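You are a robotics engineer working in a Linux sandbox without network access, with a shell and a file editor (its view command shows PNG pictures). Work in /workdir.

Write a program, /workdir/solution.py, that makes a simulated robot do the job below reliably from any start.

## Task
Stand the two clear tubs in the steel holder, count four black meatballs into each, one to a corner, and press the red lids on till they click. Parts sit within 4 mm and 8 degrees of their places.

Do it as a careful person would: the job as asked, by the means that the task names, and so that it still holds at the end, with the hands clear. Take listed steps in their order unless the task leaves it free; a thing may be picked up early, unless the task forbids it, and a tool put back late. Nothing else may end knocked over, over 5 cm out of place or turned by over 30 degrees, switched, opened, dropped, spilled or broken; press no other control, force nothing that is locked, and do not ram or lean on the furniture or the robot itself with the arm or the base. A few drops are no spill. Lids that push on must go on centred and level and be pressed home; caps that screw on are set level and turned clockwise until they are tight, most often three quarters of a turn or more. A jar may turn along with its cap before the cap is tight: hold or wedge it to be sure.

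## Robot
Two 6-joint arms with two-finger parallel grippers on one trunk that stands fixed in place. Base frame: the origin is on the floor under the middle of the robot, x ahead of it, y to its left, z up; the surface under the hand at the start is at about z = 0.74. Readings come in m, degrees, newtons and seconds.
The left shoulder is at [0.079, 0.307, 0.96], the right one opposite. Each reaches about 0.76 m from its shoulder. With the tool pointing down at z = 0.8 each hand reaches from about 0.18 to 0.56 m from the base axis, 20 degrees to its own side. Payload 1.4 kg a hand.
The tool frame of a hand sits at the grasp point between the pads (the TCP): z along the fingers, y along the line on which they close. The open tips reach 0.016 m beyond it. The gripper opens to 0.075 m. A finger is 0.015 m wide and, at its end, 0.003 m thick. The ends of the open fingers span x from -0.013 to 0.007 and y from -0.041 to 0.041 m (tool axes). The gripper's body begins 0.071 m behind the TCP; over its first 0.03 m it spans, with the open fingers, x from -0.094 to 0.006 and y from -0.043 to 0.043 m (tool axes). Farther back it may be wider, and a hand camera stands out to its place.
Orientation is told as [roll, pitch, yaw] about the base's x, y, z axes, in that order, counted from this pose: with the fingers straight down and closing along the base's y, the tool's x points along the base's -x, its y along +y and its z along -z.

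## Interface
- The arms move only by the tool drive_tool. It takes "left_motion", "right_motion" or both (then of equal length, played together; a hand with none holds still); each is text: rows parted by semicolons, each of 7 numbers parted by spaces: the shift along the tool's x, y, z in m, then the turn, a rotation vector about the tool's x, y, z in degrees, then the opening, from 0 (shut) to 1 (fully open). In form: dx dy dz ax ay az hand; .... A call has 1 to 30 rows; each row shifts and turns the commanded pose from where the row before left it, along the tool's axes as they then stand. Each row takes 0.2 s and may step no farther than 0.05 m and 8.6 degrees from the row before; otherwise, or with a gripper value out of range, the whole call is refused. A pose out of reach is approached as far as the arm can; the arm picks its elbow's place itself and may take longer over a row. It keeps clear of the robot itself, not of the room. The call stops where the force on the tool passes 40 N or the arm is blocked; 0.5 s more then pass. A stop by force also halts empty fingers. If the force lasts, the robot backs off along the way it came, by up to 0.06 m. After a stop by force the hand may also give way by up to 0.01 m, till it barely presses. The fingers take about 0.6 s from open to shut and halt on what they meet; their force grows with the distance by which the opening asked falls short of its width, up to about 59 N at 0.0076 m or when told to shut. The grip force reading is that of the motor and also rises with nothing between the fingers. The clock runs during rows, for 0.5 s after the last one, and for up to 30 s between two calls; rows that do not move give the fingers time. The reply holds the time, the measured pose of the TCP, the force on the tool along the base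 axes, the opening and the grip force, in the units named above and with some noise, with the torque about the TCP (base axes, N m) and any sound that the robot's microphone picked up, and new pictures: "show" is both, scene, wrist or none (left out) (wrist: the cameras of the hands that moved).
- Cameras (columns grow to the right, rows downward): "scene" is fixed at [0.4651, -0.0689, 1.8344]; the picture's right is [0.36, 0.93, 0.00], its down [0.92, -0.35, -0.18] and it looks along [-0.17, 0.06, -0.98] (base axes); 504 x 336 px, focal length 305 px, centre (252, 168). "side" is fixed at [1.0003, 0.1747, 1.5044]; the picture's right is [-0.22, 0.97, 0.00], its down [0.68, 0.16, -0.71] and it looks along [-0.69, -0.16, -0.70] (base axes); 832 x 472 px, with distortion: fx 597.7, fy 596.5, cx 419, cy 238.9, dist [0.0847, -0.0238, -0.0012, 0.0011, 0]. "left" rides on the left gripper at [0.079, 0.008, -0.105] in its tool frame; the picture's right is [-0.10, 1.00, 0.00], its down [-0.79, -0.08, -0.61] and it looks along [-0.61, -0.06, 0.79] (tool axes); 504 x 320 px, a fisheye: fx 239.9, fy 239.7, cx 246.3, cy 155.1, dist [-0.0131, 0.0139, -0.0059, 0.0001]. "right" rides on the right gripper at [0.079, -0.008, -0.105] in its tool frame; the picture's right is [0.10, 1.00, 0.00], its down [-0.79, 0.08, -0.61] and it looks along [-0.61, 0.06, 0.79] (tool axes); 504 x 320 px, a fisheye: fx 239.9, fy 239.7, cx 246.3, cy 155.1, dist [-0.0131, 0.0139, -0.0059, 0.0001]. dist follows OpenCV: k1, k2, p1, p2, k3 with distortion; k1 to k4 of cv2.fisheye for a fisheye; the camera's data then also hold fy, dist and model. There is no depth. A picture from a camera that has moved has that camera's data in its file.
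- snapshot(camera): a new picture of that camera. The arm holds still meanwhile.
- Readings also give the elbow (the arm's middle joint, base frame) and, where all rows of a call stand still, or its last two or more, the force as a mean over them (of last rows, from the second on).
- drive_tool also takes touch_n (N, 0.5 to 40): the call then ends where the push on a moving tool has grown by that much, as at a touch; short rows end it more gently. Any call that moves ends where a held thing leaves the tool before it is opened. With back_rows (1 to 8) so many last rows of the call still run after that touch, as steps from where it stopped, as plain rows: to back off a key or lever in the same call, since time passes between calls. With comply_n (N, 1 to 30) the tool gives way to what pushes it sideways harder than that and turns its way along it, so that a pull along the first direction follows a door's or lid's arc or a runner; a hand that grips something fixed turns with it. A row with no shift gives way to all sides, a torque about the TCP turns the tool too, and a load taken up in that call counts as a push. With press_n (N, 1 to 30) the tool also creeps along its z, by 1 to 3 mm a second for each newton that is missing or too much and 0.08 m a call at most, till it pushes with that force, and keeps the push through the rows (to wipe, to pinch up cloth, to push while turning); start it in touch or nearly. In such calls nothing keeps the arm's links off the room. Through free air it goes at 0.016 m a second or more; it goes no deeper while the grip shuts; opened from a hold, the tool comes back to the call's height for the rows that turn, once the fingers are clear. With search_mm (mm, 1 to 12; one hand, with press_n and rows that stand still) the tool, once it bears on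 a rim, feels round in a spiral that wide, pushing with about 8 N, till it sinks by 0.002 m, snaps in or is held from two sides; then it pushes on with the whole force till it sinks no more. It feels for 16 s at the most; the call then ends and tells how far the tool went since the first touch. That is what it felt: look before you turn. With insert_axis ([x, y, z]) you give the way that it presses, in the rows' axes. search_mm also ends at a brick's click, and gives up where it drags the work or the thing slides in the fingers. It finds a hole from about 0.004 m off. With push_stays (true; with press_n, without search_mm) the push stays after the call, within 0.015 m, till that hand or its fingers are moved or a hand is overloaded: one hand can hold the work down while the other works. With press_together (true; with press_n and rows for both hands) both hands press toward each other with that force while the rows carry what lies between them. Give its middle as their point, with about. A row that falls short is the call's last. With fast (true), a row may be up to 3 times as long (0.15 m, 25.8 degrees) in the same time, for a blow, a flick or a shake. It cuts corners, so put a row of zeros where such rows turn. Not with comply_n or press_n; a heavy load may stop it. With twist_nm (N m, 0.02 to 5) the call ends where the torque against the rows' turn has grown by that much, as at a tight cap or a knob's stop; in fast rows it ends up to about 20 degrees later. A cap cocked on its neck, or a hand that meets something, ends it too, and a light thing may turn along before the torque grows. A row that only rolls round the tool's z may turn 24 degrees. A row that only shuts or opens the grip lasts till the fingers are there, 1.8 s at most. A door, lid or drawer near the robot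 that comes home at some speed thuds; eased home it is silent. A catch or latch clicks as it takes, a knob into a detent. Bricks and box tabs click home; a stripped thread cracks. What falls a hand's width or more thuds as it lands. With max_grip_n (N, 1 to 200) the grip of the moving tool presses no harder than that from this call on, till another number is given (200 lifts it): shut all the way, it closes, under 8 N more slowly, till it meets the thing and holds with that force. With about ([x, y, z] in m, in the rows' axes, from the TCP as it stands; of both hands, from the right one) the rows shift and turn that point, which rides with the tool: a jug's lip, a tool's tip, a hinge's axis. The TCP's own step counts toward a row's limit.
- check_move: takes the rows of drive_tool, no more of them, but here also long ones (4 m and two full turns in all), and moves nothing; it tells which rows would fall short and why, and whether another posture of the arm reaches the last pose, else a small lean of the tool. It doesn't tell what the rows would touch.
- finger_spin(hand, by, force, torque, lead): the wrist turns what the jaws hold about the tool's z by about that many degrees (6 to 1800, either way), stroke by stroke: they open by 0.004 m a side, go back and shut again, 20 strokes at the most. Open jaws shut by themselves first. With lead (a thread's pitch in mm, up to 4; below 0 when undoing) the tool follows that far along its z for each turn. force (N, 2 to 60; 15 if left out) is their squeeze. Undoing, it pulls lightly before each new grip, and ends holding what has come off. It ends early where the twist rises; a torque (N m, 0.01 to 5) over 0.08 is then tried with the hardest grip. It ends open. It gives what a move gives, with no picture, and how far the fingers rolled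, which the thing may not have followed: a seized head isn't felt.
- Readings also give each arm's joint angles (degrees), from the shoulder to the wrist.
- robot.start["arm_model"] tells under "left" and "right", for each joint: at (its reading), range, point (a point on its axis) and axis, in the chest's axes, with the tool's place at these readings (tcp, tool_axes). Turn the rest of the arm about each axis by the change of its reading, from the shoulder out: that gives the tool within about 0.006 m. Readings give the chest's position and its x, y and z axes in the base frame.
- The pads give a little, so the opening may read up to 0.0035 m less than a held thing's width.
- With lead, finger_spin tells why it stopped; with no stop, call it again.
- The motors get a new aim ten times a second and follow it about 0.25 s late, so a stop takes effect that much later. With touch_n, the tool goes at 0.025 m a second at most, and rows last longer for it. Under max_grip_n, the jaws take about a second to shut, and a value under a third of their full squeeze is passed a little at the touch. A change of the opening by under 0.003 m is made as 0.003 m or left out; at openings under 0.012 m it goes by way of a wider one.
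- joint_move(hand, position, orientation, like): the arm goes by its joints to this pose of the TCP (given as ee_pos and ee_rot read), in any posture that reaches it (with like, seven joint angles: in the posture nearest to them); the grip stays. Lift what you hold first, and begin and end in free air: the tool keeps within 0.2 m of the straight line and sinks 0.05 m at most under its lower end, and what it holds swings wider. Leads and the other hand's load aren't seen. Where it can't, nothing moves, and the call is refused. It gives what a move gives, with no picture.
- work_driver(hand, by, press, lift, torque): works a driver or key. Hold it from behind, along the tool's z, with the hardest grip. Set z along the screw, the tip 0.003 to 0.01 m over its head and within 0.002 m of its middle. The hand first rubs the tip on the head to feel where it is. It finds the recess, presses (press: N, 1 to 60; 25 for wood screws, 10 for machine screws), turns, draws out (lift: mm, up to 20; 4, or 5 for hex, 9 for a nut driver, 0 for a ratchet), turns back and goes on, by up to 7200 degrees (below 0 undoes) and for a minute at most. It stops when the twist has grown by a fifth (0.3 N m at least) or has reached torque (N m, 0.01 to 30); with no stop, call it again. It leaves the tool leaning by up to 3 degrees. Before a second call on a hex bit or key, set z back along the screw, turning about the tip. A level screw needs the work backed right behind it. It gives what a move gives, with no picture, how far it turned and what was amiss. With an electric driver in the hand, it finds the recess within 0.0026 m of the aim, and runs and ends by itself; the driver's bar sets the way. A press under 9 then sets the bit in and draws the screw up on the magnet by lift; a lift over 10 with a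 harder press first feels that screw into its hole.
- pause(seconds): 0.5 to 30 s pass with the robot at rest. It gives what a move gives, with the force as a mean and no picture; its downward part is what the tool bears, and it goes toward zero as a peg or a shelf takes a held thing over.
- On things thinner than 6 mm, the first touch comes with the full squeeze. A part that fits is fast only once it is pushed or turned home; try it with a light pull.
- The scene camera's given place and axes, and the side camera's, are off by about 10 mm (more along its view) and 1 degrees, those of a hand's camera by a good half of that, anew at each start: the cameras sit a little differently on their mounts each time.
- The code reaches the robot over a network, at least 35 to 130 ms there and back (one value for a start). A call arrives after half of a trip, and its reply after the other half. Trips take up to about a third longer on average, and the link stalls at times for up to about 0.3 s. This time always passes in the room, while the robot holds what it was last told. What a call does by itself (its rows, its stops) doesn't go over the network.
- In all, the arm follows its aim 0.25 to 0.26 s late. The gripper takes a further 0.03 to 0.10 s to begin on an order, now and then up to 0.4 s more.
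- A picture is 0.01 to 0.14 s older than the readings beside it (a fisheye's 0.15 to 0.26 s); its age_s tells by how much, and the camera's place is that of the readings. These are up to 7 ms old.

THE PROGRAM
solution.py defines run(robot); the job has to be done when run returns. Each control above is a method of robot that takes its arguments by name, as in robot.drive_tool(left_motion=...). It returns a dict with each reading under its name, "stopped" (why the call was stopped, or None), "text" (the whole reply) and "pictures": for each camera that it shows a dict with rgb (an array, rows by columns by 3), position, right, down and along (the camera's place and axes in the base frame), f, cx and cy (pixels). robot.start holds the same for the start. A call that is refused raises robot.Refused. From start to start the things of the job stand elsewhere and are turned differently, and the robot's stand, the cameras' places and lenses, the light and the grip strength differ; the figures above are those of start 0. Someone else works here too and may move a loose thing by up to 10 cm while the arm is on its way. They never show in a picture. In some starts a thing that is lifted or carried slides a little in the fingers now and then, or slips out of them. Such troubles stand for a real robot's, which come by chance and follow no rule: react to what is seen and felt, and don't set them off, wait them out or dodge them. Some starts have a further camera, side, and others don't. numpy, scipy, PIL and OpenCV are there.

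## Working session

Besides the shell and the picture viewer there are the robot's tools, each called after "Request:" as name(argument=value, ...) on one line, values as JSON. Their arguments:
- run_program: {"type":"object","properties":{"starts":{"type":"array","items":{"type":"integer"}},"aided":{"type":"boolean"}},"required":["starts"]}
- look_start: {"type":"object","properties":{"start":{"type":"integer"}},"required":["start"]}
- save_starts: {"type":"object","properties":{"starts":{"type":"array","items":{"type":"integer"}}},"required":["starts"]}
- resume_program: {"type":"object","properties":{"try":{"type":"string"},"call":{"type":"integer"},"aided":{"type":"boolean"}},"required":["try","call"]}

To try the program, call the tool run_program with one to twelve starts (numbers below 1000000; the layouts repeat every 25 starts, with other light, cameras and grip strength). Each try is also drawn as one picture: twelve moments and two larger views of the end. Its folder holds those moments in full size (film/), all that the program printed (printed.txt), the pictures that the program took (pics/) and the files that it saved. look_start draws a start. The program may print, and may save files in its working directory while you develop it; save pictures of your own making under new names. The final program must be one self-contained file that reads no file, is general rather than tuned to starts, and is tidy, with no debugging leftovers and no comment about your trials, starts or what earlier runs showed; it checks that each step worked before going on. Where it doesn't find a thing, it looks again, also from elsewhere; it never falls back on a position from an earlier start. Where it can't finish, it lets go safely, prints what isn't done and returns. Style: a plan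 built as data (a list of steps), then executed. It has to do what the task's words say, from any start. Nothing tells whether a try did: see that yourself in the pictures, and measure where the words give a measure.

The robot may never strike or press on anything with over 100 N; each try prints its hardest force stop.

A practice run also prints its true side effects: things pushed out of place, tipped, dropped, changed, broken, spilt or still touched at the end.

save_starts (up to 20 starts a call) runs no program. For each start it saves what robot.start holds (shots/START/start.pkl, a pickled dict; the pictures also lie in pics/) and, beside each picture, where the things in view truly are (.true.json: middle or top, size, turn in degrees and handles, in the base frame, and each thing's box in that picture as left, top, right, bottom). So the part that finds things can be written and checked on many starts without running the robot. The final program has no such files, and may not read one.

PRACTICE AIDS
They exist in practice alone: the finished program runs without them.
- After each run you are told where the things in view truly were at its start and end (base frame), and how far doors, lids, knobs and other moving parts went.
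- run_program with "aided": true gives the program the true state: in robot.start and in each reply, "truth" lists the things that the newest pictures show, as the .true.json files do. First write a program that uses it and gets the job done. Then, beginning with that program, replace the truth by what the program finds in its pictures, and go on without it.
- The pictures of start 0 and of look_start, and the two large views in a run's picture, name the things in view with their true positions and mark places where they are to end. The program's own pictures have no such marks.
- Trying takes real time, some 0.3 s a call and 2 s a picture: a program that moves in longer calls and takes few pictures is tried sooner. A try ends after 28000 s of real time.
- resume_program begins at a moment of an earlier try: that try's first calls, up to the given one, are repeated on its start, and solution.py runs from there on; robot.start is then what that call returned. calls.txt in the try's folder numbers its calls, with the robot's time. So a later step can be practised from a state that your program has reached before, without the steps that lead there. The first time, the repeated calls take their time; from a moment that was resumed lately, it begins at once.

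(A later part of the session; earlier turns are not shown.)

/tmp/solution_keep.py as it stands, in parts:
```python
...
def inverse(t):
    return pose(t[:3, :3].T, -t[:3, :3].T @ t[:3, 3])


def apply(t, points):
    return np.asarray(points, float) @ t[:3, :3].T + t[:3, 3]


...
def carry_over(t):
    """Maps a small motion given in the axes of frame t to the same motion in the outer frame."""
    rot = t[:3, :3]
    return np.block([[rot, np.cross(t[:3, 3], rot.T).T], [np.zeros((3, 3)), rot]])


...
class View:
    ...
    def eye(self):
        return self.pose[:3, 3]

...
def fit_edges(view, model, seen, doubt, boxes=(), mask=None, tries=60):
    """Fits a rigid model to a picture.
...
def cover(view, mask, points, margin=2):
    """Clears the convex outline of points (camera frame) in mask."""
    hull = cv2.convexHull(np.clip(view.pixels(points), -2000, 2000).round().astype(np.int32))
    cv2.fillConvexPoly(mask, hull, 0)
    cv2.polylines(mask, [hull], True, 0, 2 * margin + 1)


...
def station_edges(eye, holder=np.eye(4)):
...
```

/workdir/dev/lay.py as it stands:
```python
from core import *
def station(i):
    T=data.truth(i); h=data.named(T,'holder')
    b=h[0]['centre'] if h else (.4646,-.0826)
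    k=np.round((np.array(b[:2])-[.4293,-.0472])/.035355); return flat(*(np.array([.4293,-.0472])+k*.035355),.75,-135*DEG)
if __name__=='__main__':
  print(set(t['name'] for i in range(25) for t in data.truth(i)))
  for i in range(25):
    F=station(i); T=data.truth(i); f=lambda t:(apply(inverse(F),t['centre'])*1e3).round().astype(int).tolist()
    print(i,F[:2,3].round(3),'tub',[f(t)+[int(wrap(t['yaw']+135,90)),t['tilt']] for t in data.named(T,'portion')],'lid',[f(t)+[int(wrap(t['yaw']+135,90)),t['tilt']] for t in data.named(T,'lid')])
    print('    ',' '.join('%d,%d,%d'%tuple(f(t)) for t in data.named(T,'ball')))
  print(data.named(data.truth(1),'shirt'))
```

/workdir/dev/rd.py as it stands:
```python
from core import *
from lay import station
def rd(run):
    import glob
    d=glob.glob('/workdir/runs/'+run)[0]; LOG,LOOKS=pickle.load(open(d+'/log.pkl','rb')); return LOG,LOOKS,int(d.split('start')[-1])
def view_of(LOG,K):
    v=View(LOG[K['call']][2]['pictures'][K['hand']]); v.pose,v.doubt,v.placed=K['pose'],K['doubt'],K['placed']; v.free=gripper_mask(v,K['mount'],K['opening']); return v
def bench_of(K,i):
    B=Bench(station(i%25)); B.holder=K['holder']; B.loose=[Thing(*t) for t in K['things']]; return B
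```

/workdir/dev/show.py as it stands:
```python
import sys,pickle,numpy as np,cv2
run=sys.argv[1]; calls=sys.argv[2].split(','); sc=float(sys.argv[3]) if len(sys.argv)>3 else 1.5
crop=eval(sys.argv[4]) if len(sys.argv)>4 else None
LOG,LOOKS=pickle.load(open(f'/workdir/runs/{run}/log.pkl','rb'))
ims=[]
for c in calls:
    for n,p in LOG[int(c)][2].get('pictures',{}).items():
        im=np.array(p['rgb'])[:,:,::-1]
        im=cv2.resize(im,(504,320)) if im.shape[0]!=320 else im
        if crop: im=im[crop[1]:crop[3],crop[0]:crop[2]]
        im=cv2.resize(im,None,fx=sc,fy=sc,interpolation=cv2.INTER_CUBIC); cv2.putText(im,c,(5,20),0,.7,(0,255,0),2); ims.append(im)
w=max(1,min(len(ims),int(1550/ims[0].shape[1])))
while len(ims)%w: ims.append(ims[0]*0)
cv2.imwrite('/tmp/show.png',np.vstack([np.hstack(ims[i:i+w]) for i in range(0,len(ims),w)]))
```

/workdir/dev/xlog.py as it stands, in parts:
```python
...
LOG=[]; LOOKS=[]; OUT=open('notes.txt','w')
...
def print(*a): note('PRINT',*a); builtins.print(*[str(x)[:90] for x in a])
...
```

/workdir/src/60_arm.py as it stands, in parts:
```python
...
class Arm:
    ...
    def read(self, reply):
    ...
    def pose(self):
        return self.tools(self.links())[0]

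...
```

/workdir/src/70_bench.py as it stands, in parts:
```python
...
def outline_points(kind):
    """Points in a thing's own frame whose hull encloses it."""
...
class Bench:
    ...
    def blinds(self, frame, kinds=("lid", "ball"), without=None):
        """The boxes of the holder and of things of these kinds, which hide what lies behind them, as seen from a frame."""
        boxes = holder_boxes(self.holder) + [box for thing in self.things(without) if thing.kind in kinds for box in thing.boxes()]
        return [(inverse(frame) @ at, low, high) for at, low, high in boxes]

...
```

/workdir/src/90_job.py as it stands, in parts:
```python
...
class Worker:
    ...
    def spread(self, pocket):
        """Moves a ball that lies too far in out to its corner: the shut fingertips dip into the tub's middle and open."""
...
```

```bash
cd /workdir; python dev/ends.py 25 | head -7; echo; grep -B14 -A14 "slipped out" runs/025_start613/notes.txt | cut -c1-250; echo; grep -B10 -A8 "holder is not" runs/025_start615/notes.txt | cut -c1-250
```

```text
025_start611 -2.1 +2.4 +1.7 +1.1 -1.9 -0.6 -1.9 +2.4
025_start613 -1.6 +3.0 -0.6 +1.1 +0.4 +2.6 +1.1 -1.9
025_start615 +1.7 -1.2 +1.7 +2.6 -1.2 +1.4 +0.4 +1.4
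025_start623 -1.2 +1.1 +2.6 -3.1 -1.2 -2.1 -0.6 -1.2
025_start633 -1.2 +1.1 +1.1 +0.4 -1.6 +1.4 +2.4 +1.1
40 [1.4 2.2 2.6 2.6 3.  3.1] mean [0.19 0.12]
max axis [1.  1.  1.  1.  1.7 1.7 1.7 1.7 1.7 2.4 2.4 2.4 2.4 2.4 2.4]

[13]   route z [119.  84.] ends [70.6 34.3] least 34 mid 99 soft 112
[14]   travel 1 [-58, -130, 82] [-0.1 -0.2  0.1 -0.5  0.2  0.1]
[14] look l 0.79/130 local [-0.7 -0.2 -1.1  0.3  0.3  0.2] 
[14]   shown ['tub 1.66 err [-0.8  2.5 -1. ] yaw -0.2 tilt 0.4/0', 'tub[44, -110]', 'ball[-128, -40]', 'ball[-160, -101]', 'ball[-166, -7]']
[14] grasp left tub [-61, -120, -1] cost 8.7 open 75 lean 34 yaw 179
[15]   glide [-0.5  0.8 -0.2  0.2  0.4 -0. ] F [-0.2  0.4 -0.1]
[15] look l 0.70/123 local [-0.7 -0.9 -0.7  0.1  0.2  0. ] 
[15]   shown ['tub 1.59 err [-1.   3.1 -1. ] yaw -0.3 tilt 0.3/0']
[17]   trim 2 True [ 0.2  0.1 -0.5 -0.1  0.2  0.2]
[18]   glide [ 0.7 -0.2 -1.3 -0.3 -0.1 -0. ] F [-0.9 -1.4  0. ]
[18]   trim 0 True [ 0.7 -0.2 -1.3 -0.3 -0.1 -0. ]
[19]   fingers 0.0 -> 65.3 9.3N
[19] look l 0.71/116 local [-0.1 -0.4 -0.1  0.2  0.2  0.2] held err [-1.1  3.2 -0.9] yaw 1.2 tilt 0.7/0 in [12.5  0.7 29. ]
[20]    >> stopped in row 8 (left hand): the held thing left the tool; the commanded pose is now the measured one ['stopped in row 8 (left hand): the held thing left the tool; the commanded pose is now the measured one']
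[21] PRINT stand tub 1 in the holder: the tub slipped out
[21] ===== stand tub 1 in the holder cpu 26
[21]   route z [ 63. 266.] ends [ 46.2 133.1] least 46 mid 66 soft 111
[22]   travel 1 [-115, -593, 267] [-0.3  0.1  0.3  0.1  0.2 -0.6]
[24] stock ['tub[44, -110]1.08', 'tub[-59, -122]0.89', 'lid[163, -80]0.96', 'lid[160, 140]0.95', 'ball[-160, -101]0.97', 'ball[-166, -7]0.92', 'ball[61, 121]0.89', 'ball[-11, 164]0.89', 'ball[-3, 91]0.84', 'ball[-128, -41]0.80', 'ball[125, 61]0.79', 
[24]   route z [267.  96.] ends [139.   64.6] least 65 mid 73 soft 93
[26]   travel 2 [-43, -10, 97] [ 0.   0.   0.1  0.3  0.1 -0.2]
[26] look l 0.73/149 local [-1.1  2.  -0.1 -0.3  0.1  0.2] 
[26]   route z [95. 93.] ends [64.5 61.7] least 59 mid 99 soft 157
[27]   travel 1 [-25, -6, 94] [ 0.2  0.4 -0.5  0.4  0.2  0.1]
[27] look l 0.74/146 local [-1.3 -0.6 -0.4 -0.1  0.4  0.1] 
[27] see_tub False [21.7 19.6]
[27]   route z [93. 90.] ends [63.  58.7] least 42 mid 99 soft 94
[28]   travel 1 [-65, -20, 88] [-0.1 -0.4  0.5 -0.3 -0.4 -0.1]
[28] look l 0.76/163 local [-0.  -0.5 -1.4  0.1  0.5 -0.1] 

[153]   trim 3 True [-1.   0.9 -1.3 -0.2  0.5 -0.5]
[154]   glide [ 0.4  0.  -3.4 -0.2 -0.1 -0. ] F [ 3.8 -0.8 -0.8]
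[156]   trim 2 True [ 1.   0.3 -1.1 -0.3 -0.3 -0.1]
[157]   fingers 0.0 -> 26.6 8.6N
[157] look r 0.72/86 local [-1.  -2.1  1.5  0.   0.5 -0.1] held err [2.9 0.7 0. ] in [ 0.1 -0.2 11.9]
[158]   glide [-0.2  1.4 -1.4  0.1  0.1 -0.2] F [ 2.3 -0.5 -0.4]
[158]   route z [ 60. 107. 107.  82.] ends [24.5 20.5] least 21 mid 46 soft 151
[159]   travel 1 [67, -12, 84] [-0.   0.1  0.2 -0.5 -0.1  0.1]
[160] look r UNPLACED local [0. 0. 0. 0. 0. 0.] held err [1.7 3.3 7.4] in [ 0.1 -0.2 11.9]
[160] look r UNPLACED local [0. 0. 0. 0. 0. 0.] held err [1.7 3.3 7.4] in [ 0.1 -0.2 11.9]
[160] PRINT put ball 2 into tub 2: the holder is not where it was seen
[160] ===== put ball 2 into tub 2 cpu 100
[160]   route z [ 84. 275.] ends [ 21.6 190.5] least 22 mid 39 soft 239
[161]   travel 1 [435, 197, 279] [-0.2  0.5  0.4  0.1 -0.2 -0.2]
[163] stock ['lid[163, -82]0.96', 'lid[163, 48]0.96', 'ball[-146, 208]0.99', 'ball[-66, 216]0.86', 'ball[368, -103]0.35']
[163]   route z [279. 284.  82.] ends [193.7  20.5] least 21 mid 79 soft 235
[165]   travel 2 [67, -12, 83] [-0.2 -0.4  0.9 -0.5 -0.1  0. ]
[166] look r 0.55/150 local [-0.2  0.4 -5.1 -0.2 -0.9  0.4] held err [0.4 5.2 1.3] in [ 0.1 -0.2 11.9]
[166] look r 0.55/150 local [-0.2  0.4 -5.1 -0.2 -0.9  0.4] held err [0.4 5.2 1.3] in [ 0.1 -0.2 11.9]
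```

```bash
cd /workdir; awk '/see that 2 balls sit in the corners of tub 1/{f=1} /put ball 3 into tub 1/{f=0} f' runs/025_start611/notes.txt | grep -v route | cut -c1-220; grep -h route runs/025*/notes.txt | sed -E 's/.*least (-?[0-9]+) mid (-?[0-9]+).*/\2/' | sort -n | head -20 | tr '\n' ' '
```

```text
[77] ===== see that 2 balls sit in the corners of tub 1 cpu 56
[78]   fingers 0.0 -> 0.0 45.2N
[80]   travel 2 [-47, 6, 63] [ 0.   0.1  0.2 -0.2 -0.3 -0.2]
[80] look l 0.83/150 local [-0.5 -0.2 -1.   0.5 -0.2 -0.4] 
[81]   glide [ 0.6 -0.3 -0.7 -0.1 -0.3 -0.1] F [ 0.1 -0.  -0.3]
[81] look l 0.81/158 local [ 0.4  0.3 -1.   0.4 -0.1 -0.3] 
[81]   trim 0 True [-0.6 -0.5 -0.7 -0.1 -0.3 -0.1]
[82]   fingers 5.4 -> 5.9 0.1N
[83]   fingers 8.7 -> 7.9 0.1N
[84]   fingers 12.0 -> 12.1 0.1N
[85]   fingers 0.0 -> 0.0 45.9N
[86]   glide [-0.2  0.7  1.4  0.2  0.   0. ] F [ 0.3 -2.1 -0.2]
[87]   travel 1 [-9, 32, 80] [ 0.1  0.2 -0.3 -0.2  0.  -0.1]
[87] look l 0.78/169 local [-0.8 -1.2 -0.3 -0.1 -0.1 -0.1] 
[87] inspect True err [-0.4  0.  -0.6] yaw 0.0 tilt 0.0/0 [[-17.8, 17.2], [18.3, -11.8]] [[19, -12, 15], [-17, 17, 15]]
[87] PRINT see that 2 balls sit in the corners of tub 1: a ball lies off its place
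[87] ===== see that 2 balls sit in the corners of tub 1 cpu 58
[88]   fingers 0.0 -> 0.0 45.0N
[89]   travel 1 [-46, 6, 61] [-0.2 -0.3  0.5 -0.3 -0.2 -0.2]
[89] look l 0.82/153 local [-0.3  0.5 -0.7  0.4 -0.1 -0.1] 
[90]   glide [-0.4 -1.  -1.5 -0.1 -0.2  0.2] F [-0.5  1.4  1.7]
[90] look l 0.82/156 local [-0.4 -0.2 -1.   0.4 -0.1 -0.3] 
[91]   trim 1 True [-0.7 -0.3 -1.1 -0.1  0.2 -1.3]
[92]   fingers 5.9 -> 5.9 0.1N
[93]   fingers 9.2 -> 9.9 0.0N
[94]   fingers 12.5 -> 13.0 0.0N
[95]   fingers 0.0 -> 0.0 34.1N
[96]   glide [-0.7  1.8  3.3  0.4  0.1  0. ] F [ 1.4 -2.9 -0.3]
[98]   travel 2 [-70, -19, 86] [-0.2  0.1 -0.8 -0.  -0.   0.1]
[98] look l 0.83/130 local [-1.3 -0.   1.2  0.1  0.   0.1] 
[98] inspect True err [-0.2  0.5 -0.6] yaw 0.0 tilt 0.0/0 [[-17.9, 16.9], [18.4, -12.4]] [[19, -13, 15], [-17, 16, 15]]
[98] PRINT see that 2 balls sit in the corners of tub 1: a ball lies off its place
[98] ===== see that 2 balls sit in the corners of tub 1 cpu 61
[99]   fingers 0.0 -> 0.0 33.7N
[101]   travel 2 [-48, 6, 60] [ 0.2 -0.2  0.2 -0.1  0.1  0.1]
[101] look l 0.83/150 local [-0.3 -0.2 -0.8  0.5 -0.1 -0.3] 
[102]   glide [ 2.1  1.5  1.   0.3 -0.1 -0.3] F [ 0.2  1.1 -1. ]
[102] look l 0.81/154 local [ 0.3  0.4 -1.   0.3 -0.1 -0.2] 
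[103]   trim 1 True [ 0.8  0.3  0.9  0.2 -0.   1.1]
[104]   fingers 7.4 -> 7.9 0.1N
[105]   fingers 10.7 -> 11.0 0.1N
[106]   fingers 14.0 -> 13.6 0.0N
[107]   fingers 0.0 -> 0.0 20.2N
[108]   glide [-0.7  1.3  1.8  0.3  0.   0.1] F [-0.3  2.3 -0.4]
[110]   travel 2 [-103, 9, 84] [ 0.   0.  -0.2  0.1  0.3 -0.2]
[110] look l 0.76/148 local [-1.3  1.3  0.6 -0.1 -0.1  0.1] 
[110] inspect True err [-0.6 -0.4 -0.6] yaw -1.0 tilt 0.0/0 [[-17.3, 17.4], [18.8, -13.1]] [[20, -13, 15], [-16, 17, 15]]
[110] PRINT see that 2 balls sit in the corners of tub 1: a ball lies off its place
[110] ===== see that 2 balls sit in the corners of tub 1 cpu 64
[111]   fingers 0.0 -> 0.0 20.4N
[113]   travel 2 [-48, 7, 60] [ 0.1 -0.1  0.1  0.   0.2  0.2]
[113] look l 0.83/150 local [-0.8 -0.2 -0.7  0.5 -0.2 -0.3] 
[114]   glide [ 1.1 -1.1 -1.9 -0.3 -0.2 -0.1] F [ 0.7 -3.3 -1.4]
[114] look l 0.82/154 local [-0.9 -0.2 -0.7  0.4 -0.1 -0.2] 
[115]   trim 1 True [ 0.4 -0.1 -1.8 -0.3  0.4 -1.9]
[116]   fingers 10.9 -> 11.0 0.0N
[117]   fingers 14.2 -> 14.1 0.0N
[118]   fingers 17.5 -> 16.7 0.0N
[119]   fingers 0.0 -> 0.0 19.0N
[120]   glide [-0.4  1.7  2.   0.4  0.1 -0. ] F [-0.9  3.9  0.4]
[121]   travel 1 [-2, 24, 79] [-0.1 -0.3  0.2  0.  -0.2 -0.1]
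[121] look l 0.80/168 local [ 0.  -1.7 -0.2 -0.   0.  -0.2] 
[121] inspect True err [-0.9  0.3 -0.6] yaw 0.0 tilt 0.0/0 [[-17.5, 17.7], [18.2, -13.8]] [[19, -14, 15], [-17, 17, 15]]
[121] PRINT see that 2 balls sit in the corners of tub 1: a ball lies off its place
[121] ===== see that 2 balls sit in the corners of tub 1 cpu 67
[122]   fingers 0.0 -> 0.0 18.7N
[123]   travel 1 [-47, 7, 61] [ 0.   0.5 -0.9  0.7  0.1 -0.1]
[123] look l 0.83/149 local [-1.2  0.9 -1.   0.2 -0.2 -0.2] 
[124]   glide [-0.   0.9  0.2 -0.1 -0.2 -0.1] F [-0.4  0.3 -0.3]
[124] look l 0.82/155 local [-1.6 -0.1 -1.   0.3 -0.1 -0.1] 
[124]   trim 0 True [ 0.9  0.7  0.2 -0.2 -0.2 -0.1]
[125]   fingers 10.9 -> 11.0 0.1N
[126]   fingers 14.2 -> 14.1 0.0N
[127]   fingers 17.5 -> 16.5 0.0N
[128]   fingers 0.0 -> 0.0 22.3N
[129]   glide [-0.3  0.7 -0.1 -0.  -0.  -0. ] F [-1.   0.4  0.1]
[130]   travel 1 [-20, -41, 81] [ 0.  -0.6  0.3 -0.4  0.1  0.2]
[130] look l 0.76/173 local [-1.6 -0.3 -0.3 -0.2  0.3  0.2] 
[130] inspect True err [-1.3 -0.2 -0.6] yaw 0.0 tilt 0.0/0 [[-17.6, 17.8], [18.0, -15.5]] [[20, -15, 15], [-16, 19, 15]]
37 38 38 39 40 41 41 42 42 42 42 42 42 42 42 42 42 43 43 43 
```

```bash
cd /workdir; awk -F'[][]' '$2>=140 && $2<=200' runs/025_start615/notes.txt | grep -v -E "route|trim|glide|fingers" | cut -c1-230; grep MOVED runs/025*/notes.txt; cd dev; python show.py '025_start615' 151,157,160,166,167 1
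```

```text
[140] look r 0.77/123 local [-3.3 -3.  -1.2 -0.3  0.6 -0.1] held err [ 2.3 -1.3 -1. ] in [-0.2 -1.3 11.4]
[142]   travel 1 [34, 23, 77] [-0.  -0.3 -0.5  0.1 -0.  -0.2]
[142] look r 0.78/142 local [-1.9 -3.2 -1.1 -0.2  0.1  0.2] held err [ 3.  -0.7  3.9] in [-0.2 -1.3  7.4]
[143] look r 0.77/150 local [-0.8 -2.6 -0.5 -0.1  0.3  0. ] held err [ 2.9 -1.5  3.8] in [-0.2 -1.3  7.4]
[147]   travel 1 [48, 45, 89] [-0.1  0.2 -0.4  0.4 -0.5 -0.1]
[147] look r 0.75/146 local [-1.8 -1.3 -2.3 -0.6  0.  -0. ] 
[147] inspect True err [ 0.9 -0.5 -0.6] yaw 0.0 tilt 0.0/0 [[-16.0, 17.2]] [[-16, 17, 15]]
[147] ===== put ball 2 into tub 2 cpu 93
[147] grasp right ball [-36, 102, 14] cost 4.2 open 43 lean 27 yaw -165
[149]   travel 1 [-29, 96, 67] [ 0.1 -0.8 -0.9  0.3  0.1  0.3]
[149] look r 0.67/90 local [-0.1 -4.3  1.2  0.3  0.6  0. ] 
[149]   shown ['ball 2.11 err [ 0.6  1.5 -0. ]', 'ball[-66, 217]']
[149] grasp right ball [-36, 103, 14] cost 3.4 open 43 lean 27 yaw -165
[150] look r 0.63/85 local [-0.5 -0.7  1.5  0.1  0.6  0. ] 
[150]   shown ['ball 2.13 err [ 5.2  2.  -0. ]']
[157] look r 0.72/86 local [-1.  -2.1  1.5  0.   0.5 -0.1] held err [2.9 0.7 0. ] in [ 0.1 -0.2 11.9]
[159]   travel 1 [67, -12, 84] [-0.   0.1  0.2 -0.5 -0.1  0.1]
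[160] look r UNPLACED local [0. 0. 0. 0. 0. 0.] held err [1.7 3.3 7.4] in [ 0.1 -0.2 11.9]
[160] look r UNPLACED local [0. 0. 0. 0. 0. 0.] held err [1.7 3.3 7.4] in [ 0.1 -0.2 11.9]
[160] PRINT put ball 2 into tub 2: the holder is not where it was seen
[160] ===== put ball 2 into tub 2 cpu 100
[161]   travel 1 [435, 197, 279] [-0.2  0.5  0.4  0.1 -0.2 -0.2]
[163] stock ['lid[163, -82]0.96', 'lid[163, 48]0.96', 'ball[-146, 208]0.99', 'ball[-66, 216]0.86', 'ball[368, -103]0.35']
[165]   travel 2 [67, -12, 83] [-0.2 -0.4  0.9 -0.5 -0.1  0. ]
[166] look r 0.55/150 local [-0.2  0.4 -5.1 -0.2 -0.9  0.4] held err [0.4 5.2 1.3] in [ 0.1 -0.2 11.9]
[166] look r 0.55/150 local [-0.2  0.4 -5.1 -0.2 -0.9  0.4] held err [0.4 5.2 1.3] in [ 0.1 -0.2 11.9]
[167] look r 0.75/152 local [-3.1 -2.6 -4.4 -0.5 -0.1  0.2] held err [-0.1  0.2 -0.7] in [ 0.1 -0.2 11.9]
[171] look r 0.75/147 local [-2.6 -1.4 -3.6 -0.5 -0.1  0.1] held err [-0.3  0.3 -0.7] in [ 0.1 -0.2 11.9]
[175]   travel 1 [65, 40, 90] [-0.1  0.1  0.1 -0.  -0.3 -0.3]
[175] look r 0.72/138 local [-0.7  2.3 -2.9 -0.7  0.1 -0.1] 
[175] inspect True err [ 0.5 -0.7 -0.6] yaw 0.0 tilt 0.0/0 [[-15.6, 17.3], [17.4, -14.5]] [[16, -14, 15], [-15, 17, 15]]
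[175] ===== put ball 3 into tub 2 cpu 120
[175] grasp right ball [368, -103, 3] cost 24.8 open 43 lean 19 yaw -135
[175] ROLL right [-65.7 215.7   3. ] way [1.  0.3 0. ] true [-66.6 213.9   3. ]
[178]   travel 2 [-64, 209, 63] [ 0.1  0.  -0.1 -0.1 -0.   0.1]
[183] ROLLED [-4.7  2.1  7. ]
[184]   travel 1 [505, 198, 279] [-0.2  0.   0.7 -0.3 -0.3 -0.3]
[186] stock ['lid[163, -82]0.96', 'lid[163, 48]0.96', 'ball[-146, 208]0.99', 'ball[-46, 214]0.83']
[186] grasp right ball [-146, 208, 3] cost 19.4 open 43 lean 50 yaw -120
[186] ROLL right [-46.  213.9   3. ] way [1.  0.3 0. ] true [-44.7 211.8   3. ]
[187]   travel 1 [-48, 208, 69] [-0.   0.5 -0.4  0.2  0.2  0.2]
[193] ROLLED [-6.6  1.2 -0.7]
[194]   travel 1 [428, 193, 270] [-0.3  0.2  0.4 -0.2 -0.  -0.4]
[196] stock ['lid[163, -82]0.96', 'lid[163, 48]0.96', 'ball[-146, 208]0.99', 'ball[-25, 212]0.84']
[196] grasp right ball [-146, 208, 3] cost 18.9 open 43 lean 50 yaw -120
[196] ROLL right [-25.1 211.7   3. ] way [0.9 0.5 0. ] true [-22.8 211.1   3. ]
[198]   travel 2 [-25, 205, 63] [-0.  -0.7  1.  -0.9  0.1  0. ]
```

```bash
cd /workdir; sed -n 95,224p src/30_view.py; cat src/10_geometry.py | sed -n 60,98p; grep -h " look " runs/02[0-5]*/notes.txt | awk '{print $4}' | cut -d/ -f1 | sort | uniq -c | head -20 | tr '\n' ' '
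```

```text
def ring(corners, cue, inside=None, weight=1.0):
    return [Edge(a, b, cue, inside, weight) for a, b in zip(corners, np.roll(corners, -1, 0))]


def box_outline(low, high, eye, cue, weight=1.0):
    """The edges that make the silhouette of a box seen from eye."""
    ends, middle, edges = np.array([low, high], float), (np.array(low) + high) / 2, []
    facing = np.array([eye < ends[0], eye > ends[1]])
    for axis, i, j in itertools.product(range(3), (0, 1), (0, 1)):
        u, v = (axis + 1) % 3, (axis + 2) % 3
        if facing[i, u] != facing[j, v]:
            line = ends.copy()
            line[:, u], line[:, v] = ends[i, u], ends[j, v]
            edges.append(Edge(line[0], line[1], cue, middle, weight))
    return edges


def hidden(points, eye, boxes):
    """Which points lie behind any of the boxes (frame, low, high), seen from eye."""
    out = np.zeros(points.shape[:-1], bool)
    for frame, low, high in boxes:
        back = inverse(frame)
        start = apply(back, points)
        way = apply(back, eye) - start + 1e-12
        near, far = (np.add(low, 2e-4) - start) / way, (np.subtract(high, 2e-4) - start) / way
        leave = np.maximum(near, far).min(-1)
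        out |= (np.minimum(near, far).max(-1) < leave) & (leave > 0)
    return out


def cut_up(view, edges, seen, boxes, mask):
    """Cuts edges into pieces of some 14 pixels; returns the clear pieces' points and the edge of each."""
    pieces, owners = [], []
    for index, edge in enumerate(edges):
        line = view.pixels(apply(seen, np.linspace(edge.a, edge.b, 3)))
        length = min(np.linalg.norm(np.diff(line, axis=0), axis=1).sum(), 420)
        if length > 7:
            count = max(1, round(length / 14))
            along = np.linspace(2 / length, 1 - 2 / length, 7 * count).reshape(count, 7, 1)
            pieces.append(edge.a + along * (np.array(edge.b) - edge.a))
            owners += [index] * count
    if not pieces:
        return np.zeros((0, 7, 3)), np.zeros(0, int)
    pieces = np.concatenate(pieces)
    clear = view.sample(mask, view.pixels(apply(seen, pieces))) > 0.99
    clear &= ~hidden(pieces, inverse(seen)[:3, 3], boxes)
    keep = clear.all(1)
    return pieces[keep], np.array(owners)[keep]


def edge_peaks(view, edges, pieces, owners, seen, doubt, mask):
    """For each piece: how a small motion shifts it across itself, and where and how strongly its cue shows nearby."""
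    uv = view.pixels(apply(seen, pieces))
    middle = pieces[:, 3]
    normal = unit(uv[:, -1] - uv[:, 0]) @ np.array([[0, 1.0], [-1, 0]])
    inside = np.array([p if edges[o].inside is None else edges[o].inside for p, o in zip(middle, owners)])
    towards = view.pixels(apply(seen, middle + 0.05 * (inside - middle))) - uv[:, 3]
    normal *= np.where((towards * normal).sum(1) < 0, -1, 1)[:, None]
    motions = np.concatenate([np.broadcast_to(np.eye(3), (len(middle), 3, 3)), np.cross(np.eye(3), middle[:, None])], 1)
    moved = view.pixels(apply(seen, middle[:, None] + 1e-5 * motions)) - uv[:, 3:4]
    slope = (moved * normal[:, None]).sum(-1) / 1e-5
    reach = np.clip(3 * np.sqrt(np.einsum("ni,ij,nj->n", slope, doubt, slope)), 0, 28) + 2.5
    offsets = np.arange(-np.ceil(reach.max()) - 3, np.ceil(reach.max()) + 3.1, PROFILE_STEP)
    spots = uv[:, :, None] + offsets[:, None] * normal[:, None, None]
    usable = ndimage.minimum_filter1d(view.sample(mask, spots).min(1), 7, axis=1) > 0.5
    usable &= np.abs(offsets) <= reach[:, None]
    response = np.zeros(usable.shape)
    cues = np.array([edges[o].cue for o in owners])
    for cue in set(cues):
        channel, profile, sign, half = CUES[cue]
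        across = view.sample(getattr(view, channel), spots[cues == cue]).mean(1)
        if profile == "slope":
            found = 6.5 * ndimage.gaussian_filter1d(across, 1.5 if channel in ("light", "value") else 2.0, axis=1, order=1)
        else:
            found = ndimage.gaussian_filter1d(across, 1.2, axis=1) - ndimage.gaussian_filter1d(across, 5.0, axis=1)
        if channel != "tint":
            found /= ndimage.uniform_filter1d(view.sample(view.light, spots[cues == cue, 3]), 15, axis=1) + 25
        response[cues == cue] = (found * sign if sign else np.abs(found)) / half
    left, mid, right = response[:, :-2], response[:, 1:-1], response[:, 2:]
    height = np.where((mid > left) & (mid >= right) & usable[:, 1:-1], np.maximum(mid, 0), 0)
    where = offsets[1:-1] + PROFILE_STEP * (left - right) / np.minimum(2 * (left - 2 * mid + right), -1e-9)
    best = np.argsort(-height, axis=1)[:, :5]
    height, where = np.take_along_axis(height, best, 1), np.take_along_axis(where, best, 1)
    strength = height ** 2 / (1 + height ** 2) * (0.4 + 0.6 * height / (height[:, :1] + 1e-9))
    return slope, np.where(height > 0, where, 0), strength


def best_motion(slope, where, strength, weight, doubt, home, tries):
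    """The likeliest small motion, by annealed soft matching from many starting points drawn from the prior."""
    prior = np.linalg.inv(doubt)
    motion = home + np.random.default_rng(0).standard_normal((tries, 6)) @ np.linalg.cholesky(doubt).T
    motion[0] = 0
    outer = (slope[:, :, None] * slope[:, None]).reshape(-1, 36)
    for blur in (4.0, 3.0, 2.2, 1.6, 1.2, 0.9, 0.7, 0.7, 0.7)[0 if tries > 1 else 4:]:
        match = 12 * strength * np.exp(-0.5 * ((where - (motion @ slope.T)[..., None]) / blur) ** 2)
        total = match.sum(-1)
        share = match / (1 + total[..., None]) * weight[:, None] / blur ** 2
        info, pull = (share.sum(-1) @ outer).reshape(-1, 6, 6), (share * where).sum(-1) @ slope
        score = np.log1p(total) @ weight - 0.5 * np.einsum("si,ij,sj->s", motion - home, prior, motion - home)
        motion = np.linalg.solve(info + prior, (pull + prior @ home)[..., None])[..., 0]
    best = score.argmax()
    support = np.average(total[best] / (1 + total[best]), weights=weight)
    return motion[best], info[best], pull[best], support, score[best]


def fit_edges(view, model, seen, doubt, boxes=(), mask=None, tries=60):
    """Fits a rigid model to a picture.

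    model(eye) lists its edges, seen is its guessed pose in the camera's frame and doubt the covariance of that
    guess, in the model's axes. The result's info and pull are what the picture alone says of a motion from the guess.
    """
    mask = view.free if mask is None else mask
    now, window, fit = seen, doubt, Fit(seen, doubt, np.zeros((6, 6)), np.zeros(6), 0.0, 0, 0.0)
    for starts in (tries, tries // 4 + 1, 1):
        edges = model(inverse(now)[:3, 3])
        pieces, owners = cut_up(view, edges, now, boxes, mask)
        if len(pieces) < 3:
            break
        weight = np.array([edges[o].weight for o in owners])
        peaks = edge_peaks(view, edges, pieces, owners, now, window, mask)
        gone = six_of(inverse(seen) @ now)
        motion, info, pull, support, score = best_motion(*peaks, weight, doubt, -gone, starts)
        now = now @ nudge(motion)
        after = np.linalg.inv(np.linalg.inv(doubt) + info)
        window = after * 4 + window / 8
        fit = Fit(now, after, info, pull + info @ gone, support, len(pieces), score)
    return fit


    """The sizes of a small motion, given in metres and degrees."""
    return np.array([shift, shift, rise, tilt * DEG, tilt * DEG, yaw * DEG])


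def spread(shift, rise, tilt, yaw):
    """The covariance of a small motion of about these sizes."""
    return np.diag(tolerance(shift, rise, tilt, yaw) ** 2)


def yaw_of(t):
    return np.arctan2(t[1, 0], t[0, 0])


def tilt_of(t):
    return np.arccos(np.clip(t[2, 2], -1, 1))


def wrap(angle, period=2 * np.pi):
    return (angle + period / 2) % period - period / 2


def unit(v):
    return v / (np.linalg.norm(v, axis=-1, keepdims=True) + 1e-12)


def proper(axes):
    """The rotation whose columns are nearest to the three given axes."""
    u, _, vt = np.linalg.svd(np.array(axes, float).T)
    return u @ vt


def quarters(where):
    return np.array([where @ flat(0, 0, 0, k * np.pi / 2) for k in range(4)])


def square(cx, cy, half_x, half_y, z):
    return np.array([[cx + sx * half_x, cy + sy * half_y, z] for sx, sy in ((1, -1), (1, 1), (-1, 1), (-1, -1))])


      7 0.55       2 0.56       4 0.57       2 0.58       5 0.59       4 0.60       4 0.61       1 0.62       6 0.63       7 0.64       5 0.65       8 0.66      10 0.67       8 0.68      13 0.69      16 0.70      23 0.71      27 0.72      45 0.73      66 0.74 
```

```bash
cd /workdir/dev; cat > t_wide.py <<'E'
from rd import *
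import glob,re,time
rng=np.random.default_rng(0)
def wide_of(v,s):
    c=carry_over(v.pose@pose(None,[0,0,0.05])); return c@spread(s*1e-3,s*1e-3,s*.25,s*.25)@c.T
for d in sorted(glob.glob('/workdir/runs/02[0-5]_*')):
    try: LOG,LOOKS,i=rd(d.split('/')[-1])
    except Exception as e: continue
    sup={int(m.group(1)):m.group(2) for m in re.finditer(r'^\[(\d+)\] look . (\S+)',open(d+'/notes.txt').read(),re.M)}
    done=set()
    for K in LOOKS:
        s=sup.get(K['call'],'9'); s=0 if s[0]=='U' else float(s.split('/')[0])
        if s>=.66 or K['call'] in done or (i==613 and '022' in d and K['call']>261): continue
        done.add(K['call'])
        v=view_of(LOG,K); B=bench_of(K,i)
        if K['held'] and K['held']!='tub': cover(v,v.free,apply(inverse(K['mount'])@K['hold'],outline_points(K['held'])),5)
        out=[]
        for w in (1.2,4):
            v.doubt=K['doubt']+wide_of(v,w); t=time.time()
            f=fit_edges(v,lambda eye:station_edges(eye,B.holder),inverse(v.pose),v.doubt,B.blinds(np.eye(4)),tries=60 if w<2 else 150)
            T=inverse(f.pose)@inverse(K['mount']); dl=(T[:3,3]-K['tool'][:3,3])*1e3
            e=''
            if K['held']=='ball':
                c=(T@K['hold'])[:3,3]; e=min((c-t_[1] for t_ in K['truth'] if 'ball' in t_[0]),key=np.linalg.norm)*1e3; e='err %.1f'%np.linalg.norm(e)
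            out.append('%.2f/%d sc %.0f d %s %s'%(f.support,f.count,f.score,dl.round(1),e))
        print(d[-12:],K['call'],s,(K['tool'][:3,3]*1e3).round(),out,flush=True)
E
OMP_NUM_THREADS=1 python t_wide.py
```

```text
021_start514 148 0.64 [-161.   45.   33.] ['0.65/89 sc 78 d [-0.1 -0.4 -0. ] ', '0.64/89 sc 78 d [-0.1 -0.4  0. ] ']
021_start514 151 0.55 [-166.   49.   13.] ['0.55/98 sc 74 d [-0.6 -0.6 -0.7] err 4.0', '0.55/97 sc 76 d [-2.9 -1.7 -2.9] err 6.8']
021_start514 161 0.59 [-81. 212.  35.] ['0.60/57 sc 39 d [-0.2  0.  -0. ] ', '0.76/55 sc 35 d [-9.7 11.3 -7.8] ']
021_start518 149 0.65 [-157.  -45.   37.] ['0.66/66 sc 64 d [ 0.1 -0.   0.2] ', '0.68/65 sc 66 d [-0.7  1.3 -0.8] ']
021_start518 152 0.6 [-160.  -43.   11.] ['0.61/64 sc 58 d [-0.1  0.1 -0.2] err 1.9', '0.64/66 sc 63 d [-1.5 -0.1 -1.6] err 3.3']
021_start518 162 0.59 [-139.   24.   63.] ['0.58/78 sc 73 d [-0.6 -0.  -0.6] ', '0.58/77 sc 70 d [-0.9 -0.  -0.9] ']
021_start518 163 0.6 [-137.   21.   36.] ['0.59/75 sc 63 d [-0.1  0.2 -0.1] ', '0.64/76 sc 68 d [-0.3  3.5 -0.2] ']
021_start518 166 0.55 [-141.   16.   12.] ['0.58/65 sc 49 d [-0.6  0.1 -0.7] err 6.5', '0.62/68 sc 56 d [-1.6  6.1 -0.9] err 3.1']
021_start519 165 0.64 [-164.   16.   10.] ['0.64/77 sc 75 d [0.1 0.  0. ] err 2.5', '0.62/70 sc 67 d [ 1.7 -0.2  1.9] err 2.3']
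021_start522 178 0.6 [-166.   -3.   40.] ['0.70/61 sc 54 d [-1.9  1.5 -3.7] ', '0.77/61 sc 65 d [-2.7  1.3 -5.4] ']
021_start522 182 0.64 [-163.   -1.   13.] ['0.63/44 sc 45 d [0.5 0.1 0.4] err 1.9', '0.69/43 sc 48 d [-1.6 -0.9 -0.1] err 4.4']
022_start601 32 0.63 [-149. -144.   91.] ['0.60/33 sc 27 d [ 0.3  0.7 -0.5] ', '0.58/34 sc 27 d [ 0.5  0.7 -0.5] ']
022_start601 136 0.62 [178. 131.  24.] ['0.65/39 sc 27 d [ 0.1 -0.6  0.1] err 0.8', '0.67/39 sc 28 d [ 0.6 -0.5  0.8] err 1.3']
022_start601 146 0.61 [-40. 224.  70.] ['0.64/38 sc 28 d [-0.3 -0.1  0.3] ', '0.79/35 sc 30 d [2.5 9.4 2.7] ']
022_start601 171 0 [-133.  218.   71.] ['0.61/12 sc 7 d [-2.5 -0.4  2.4] ', '0.77/11 sc 10 d [-1.8  1.7  3.6] ']
022_start603 50 0.61 [177. 158.  52.] ['0.64/54 sc 42 d [ 0.1  0.  -0.3] ', '0.67/56 sc 42 d [-1.3  1.6 -3.8] ']
022_start608 162 0.63 [  9. 164.  81.] ['0.62/61 sc 42 d [-0.2  0.2  0.1] ', '0.63/61 sc 43 d [-0.3  0.7  0.1] ']
022_start613 163 0.64 [-31.  29.  97.] ['0.64/99 sc 87 d [-0.1  0.   0.1] err 7.2', '0.63/95 sc 85 d [ 0.9 -2.4  0.8] err 9.4']
022_start613 261 0 [  81. -137.   54.] ['0.53/117 sc 80 d [ 1.  -1.8  0.6] err 1.8', '0.52/115 sc 81 d [ 1.2 -2.   0.9] err 1.8']
025_start611 24 0.64 [-50.   6.  43.] ['0.66/134 sc 121 d [ 0.  -0.1  0. ] ', '0.66/133 sc 119 d [ 0.1 -0.1  0. ] ']
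025_start611 273 0.6 [-38. 253.  11.] ['0.60/76 sc 53 d [-0.2  0.  -0.2] err 3.1', '0.66/77 sc 55 d [-0.4  0.7 -2. ] err 3.7']
025_start611 380 0.59 [-30. 233.  35.] ['0.59/91 sc 65 d [-0.4 -0.1  0. ] ', '0.57/92 sc 60 d [-5.8 -1.6  0.6] ']
025_start611 383 0.65 [-30. 233.  10.] ['0.66/86 sc 74 d [0.1 0.1 0.2] err 3.0', '0.69/86 sc 75 d [-0.6  1.2  0.2] err 3.4']
025_start613 154 0.63 [-31.  25.  91.] ['0.61/97 sc 80 d [-0.1 -0.5 -0.1] err 4.8', '0.66/94 sc 84 d [ 0.1 -3.9  2.4] err 8.8']
025_start615 82 0.57 [191. 167.  79.] ['0.56/84 sc 58 d [ 0.3 -0.2  0.4] ', '0.76/84 sc 74 d [-3.7 -4.6 -9.8] ']
025_start615 83 0.57 [187. 166.  52.] ['0.57/69 sc 45 d [0.2 0.3 1.3] ', '0.56/70 sc 44 d [0.1 2.6 5.3] ']
025_start615 89 0.65 [185. 164.  29.] ['0.66/56 sc 37 d [0.2 0.1 1.3] err 3.1', '0.69/56 sc 39 d [-2.   1.   3.5] err 4.4']
025_start615 91 0.57 [-57. -15.  82.] ['0.57/121 sc 109 d [ 0.3 -0.2  0.2] err 11.7', '0.73/111 sc 132 d [-5.6 -0.5  0.7] err 12.8']
025_start615 93 0.55 [-64.  -4.  58.] ['0.65/134 sc 127 d [-2.9 -0.   2.6] err 10.1', '0.72/126 sc 148 d [-6.1 -0.5  1.7] err 13.1']
025_start615 97 0.56 [-57.  -7.  58.] ['0.57/130 sc 120 d [ 0.8 -0.9  0.9] err 9.6', '0.74/131 sc 164 d [-7.6 -0.8  0.9] err 13.3']
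025_start615 113 0.58 [ 19. 107.  50.] ['0.59/133 sc 120 d [-1.6  0.3 -0.8] ', '0.64/131 sc 127 d [-4.8  0.2 -0.5] ']
025_start615 115 0.55 [ 21. 102.  25.] ['0.67/129 sc 126 d [-4.5  0.4 -0.6] err 2.1', '0.66/128 sc 129 d [-4.5  0.4 -0.7] err 2.1']
025_start615 150 0.63 [-30.  98.  55.] ['0.74/84 sc 77 d [-3.2 -1.2  1.3] ', '0.76/84 sc 84 d [-4.5 -1.   1.1] ']
025_start615 160 0 [68. -9. 84.] ['0.78/149 sc 219 d [-0.7 -3.  -8.3] err 1.5', '0.78/149 sc 233 d [-0.9 -3.  -8.6] err 1.6']
025_start615 166 0.55 [ 65. -10.  76.] ['0.78/153 sc 207 d [-1.2 -4.5 -2.8] err 1.9', '0.77/153 sc 218 d [-1.2 -4.7 -3.1] err 2.0']
025_start615 209 0.59 [ 10. 199.  46.] ['0.63/63 sc 42 d [-0.8 -0.7  0.5] ', '0.64/63 sc 43 d [-0.9 -1.3  1. ] ']
025_start615 223 0.61 [  7. 223.  14.] ['0.61/59 sc 41 d [-0.3 -0.  -0.1] err 2.7', '0.60/59 sc 41 d [-0.5 -0.2 -0. ] err 2.4']
025_start615 285 0.58 [-97. 238.  60.] ['0.68/58 sc 42 d [-4.4  0.8  2. ] ', '0.75/57 sc 49 d [-7.2  0.4  1.9] ']
025_start615 287 0 [-97. 238.  37.] ['0.55/65 sc 41 d [-1.7  0.2  2.5] ', '0.65/61 sc 44 d [-6.9  1.1  3.7] ']
025_start615 292 0.56 [-93. 239.  12.] ['0.58/73 sc 47 d [0.  0.5 0.8] err 10.9', '0.58/72 sc 47 d [-0.2  0.8  1.2] err 10.8']
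025_start623 98 0.63 [ 67. 103.  76.] ['0.64/82 sc 74 d [-0.2 -0.1  0.2] ', '0.64/82 sc 73 d [-0.2 -0.1  0.3] ']
025_start623 102 0.57 [ 63. 107.  25.] ['0.63/114 sc 109 d [-1.2 -0.1  0.3] err 2.8', '0.62/120 sc 110 d [ 0.8  3.  -3.1] err 7.0']
025_start633 122 0.61 [  7. 163.  80.] ['0.62/64 sc 45 d [-0.1  0.1  0.1] ', '0.63/63 sc 45 d [-0.1  0.2  0.1] ']
```

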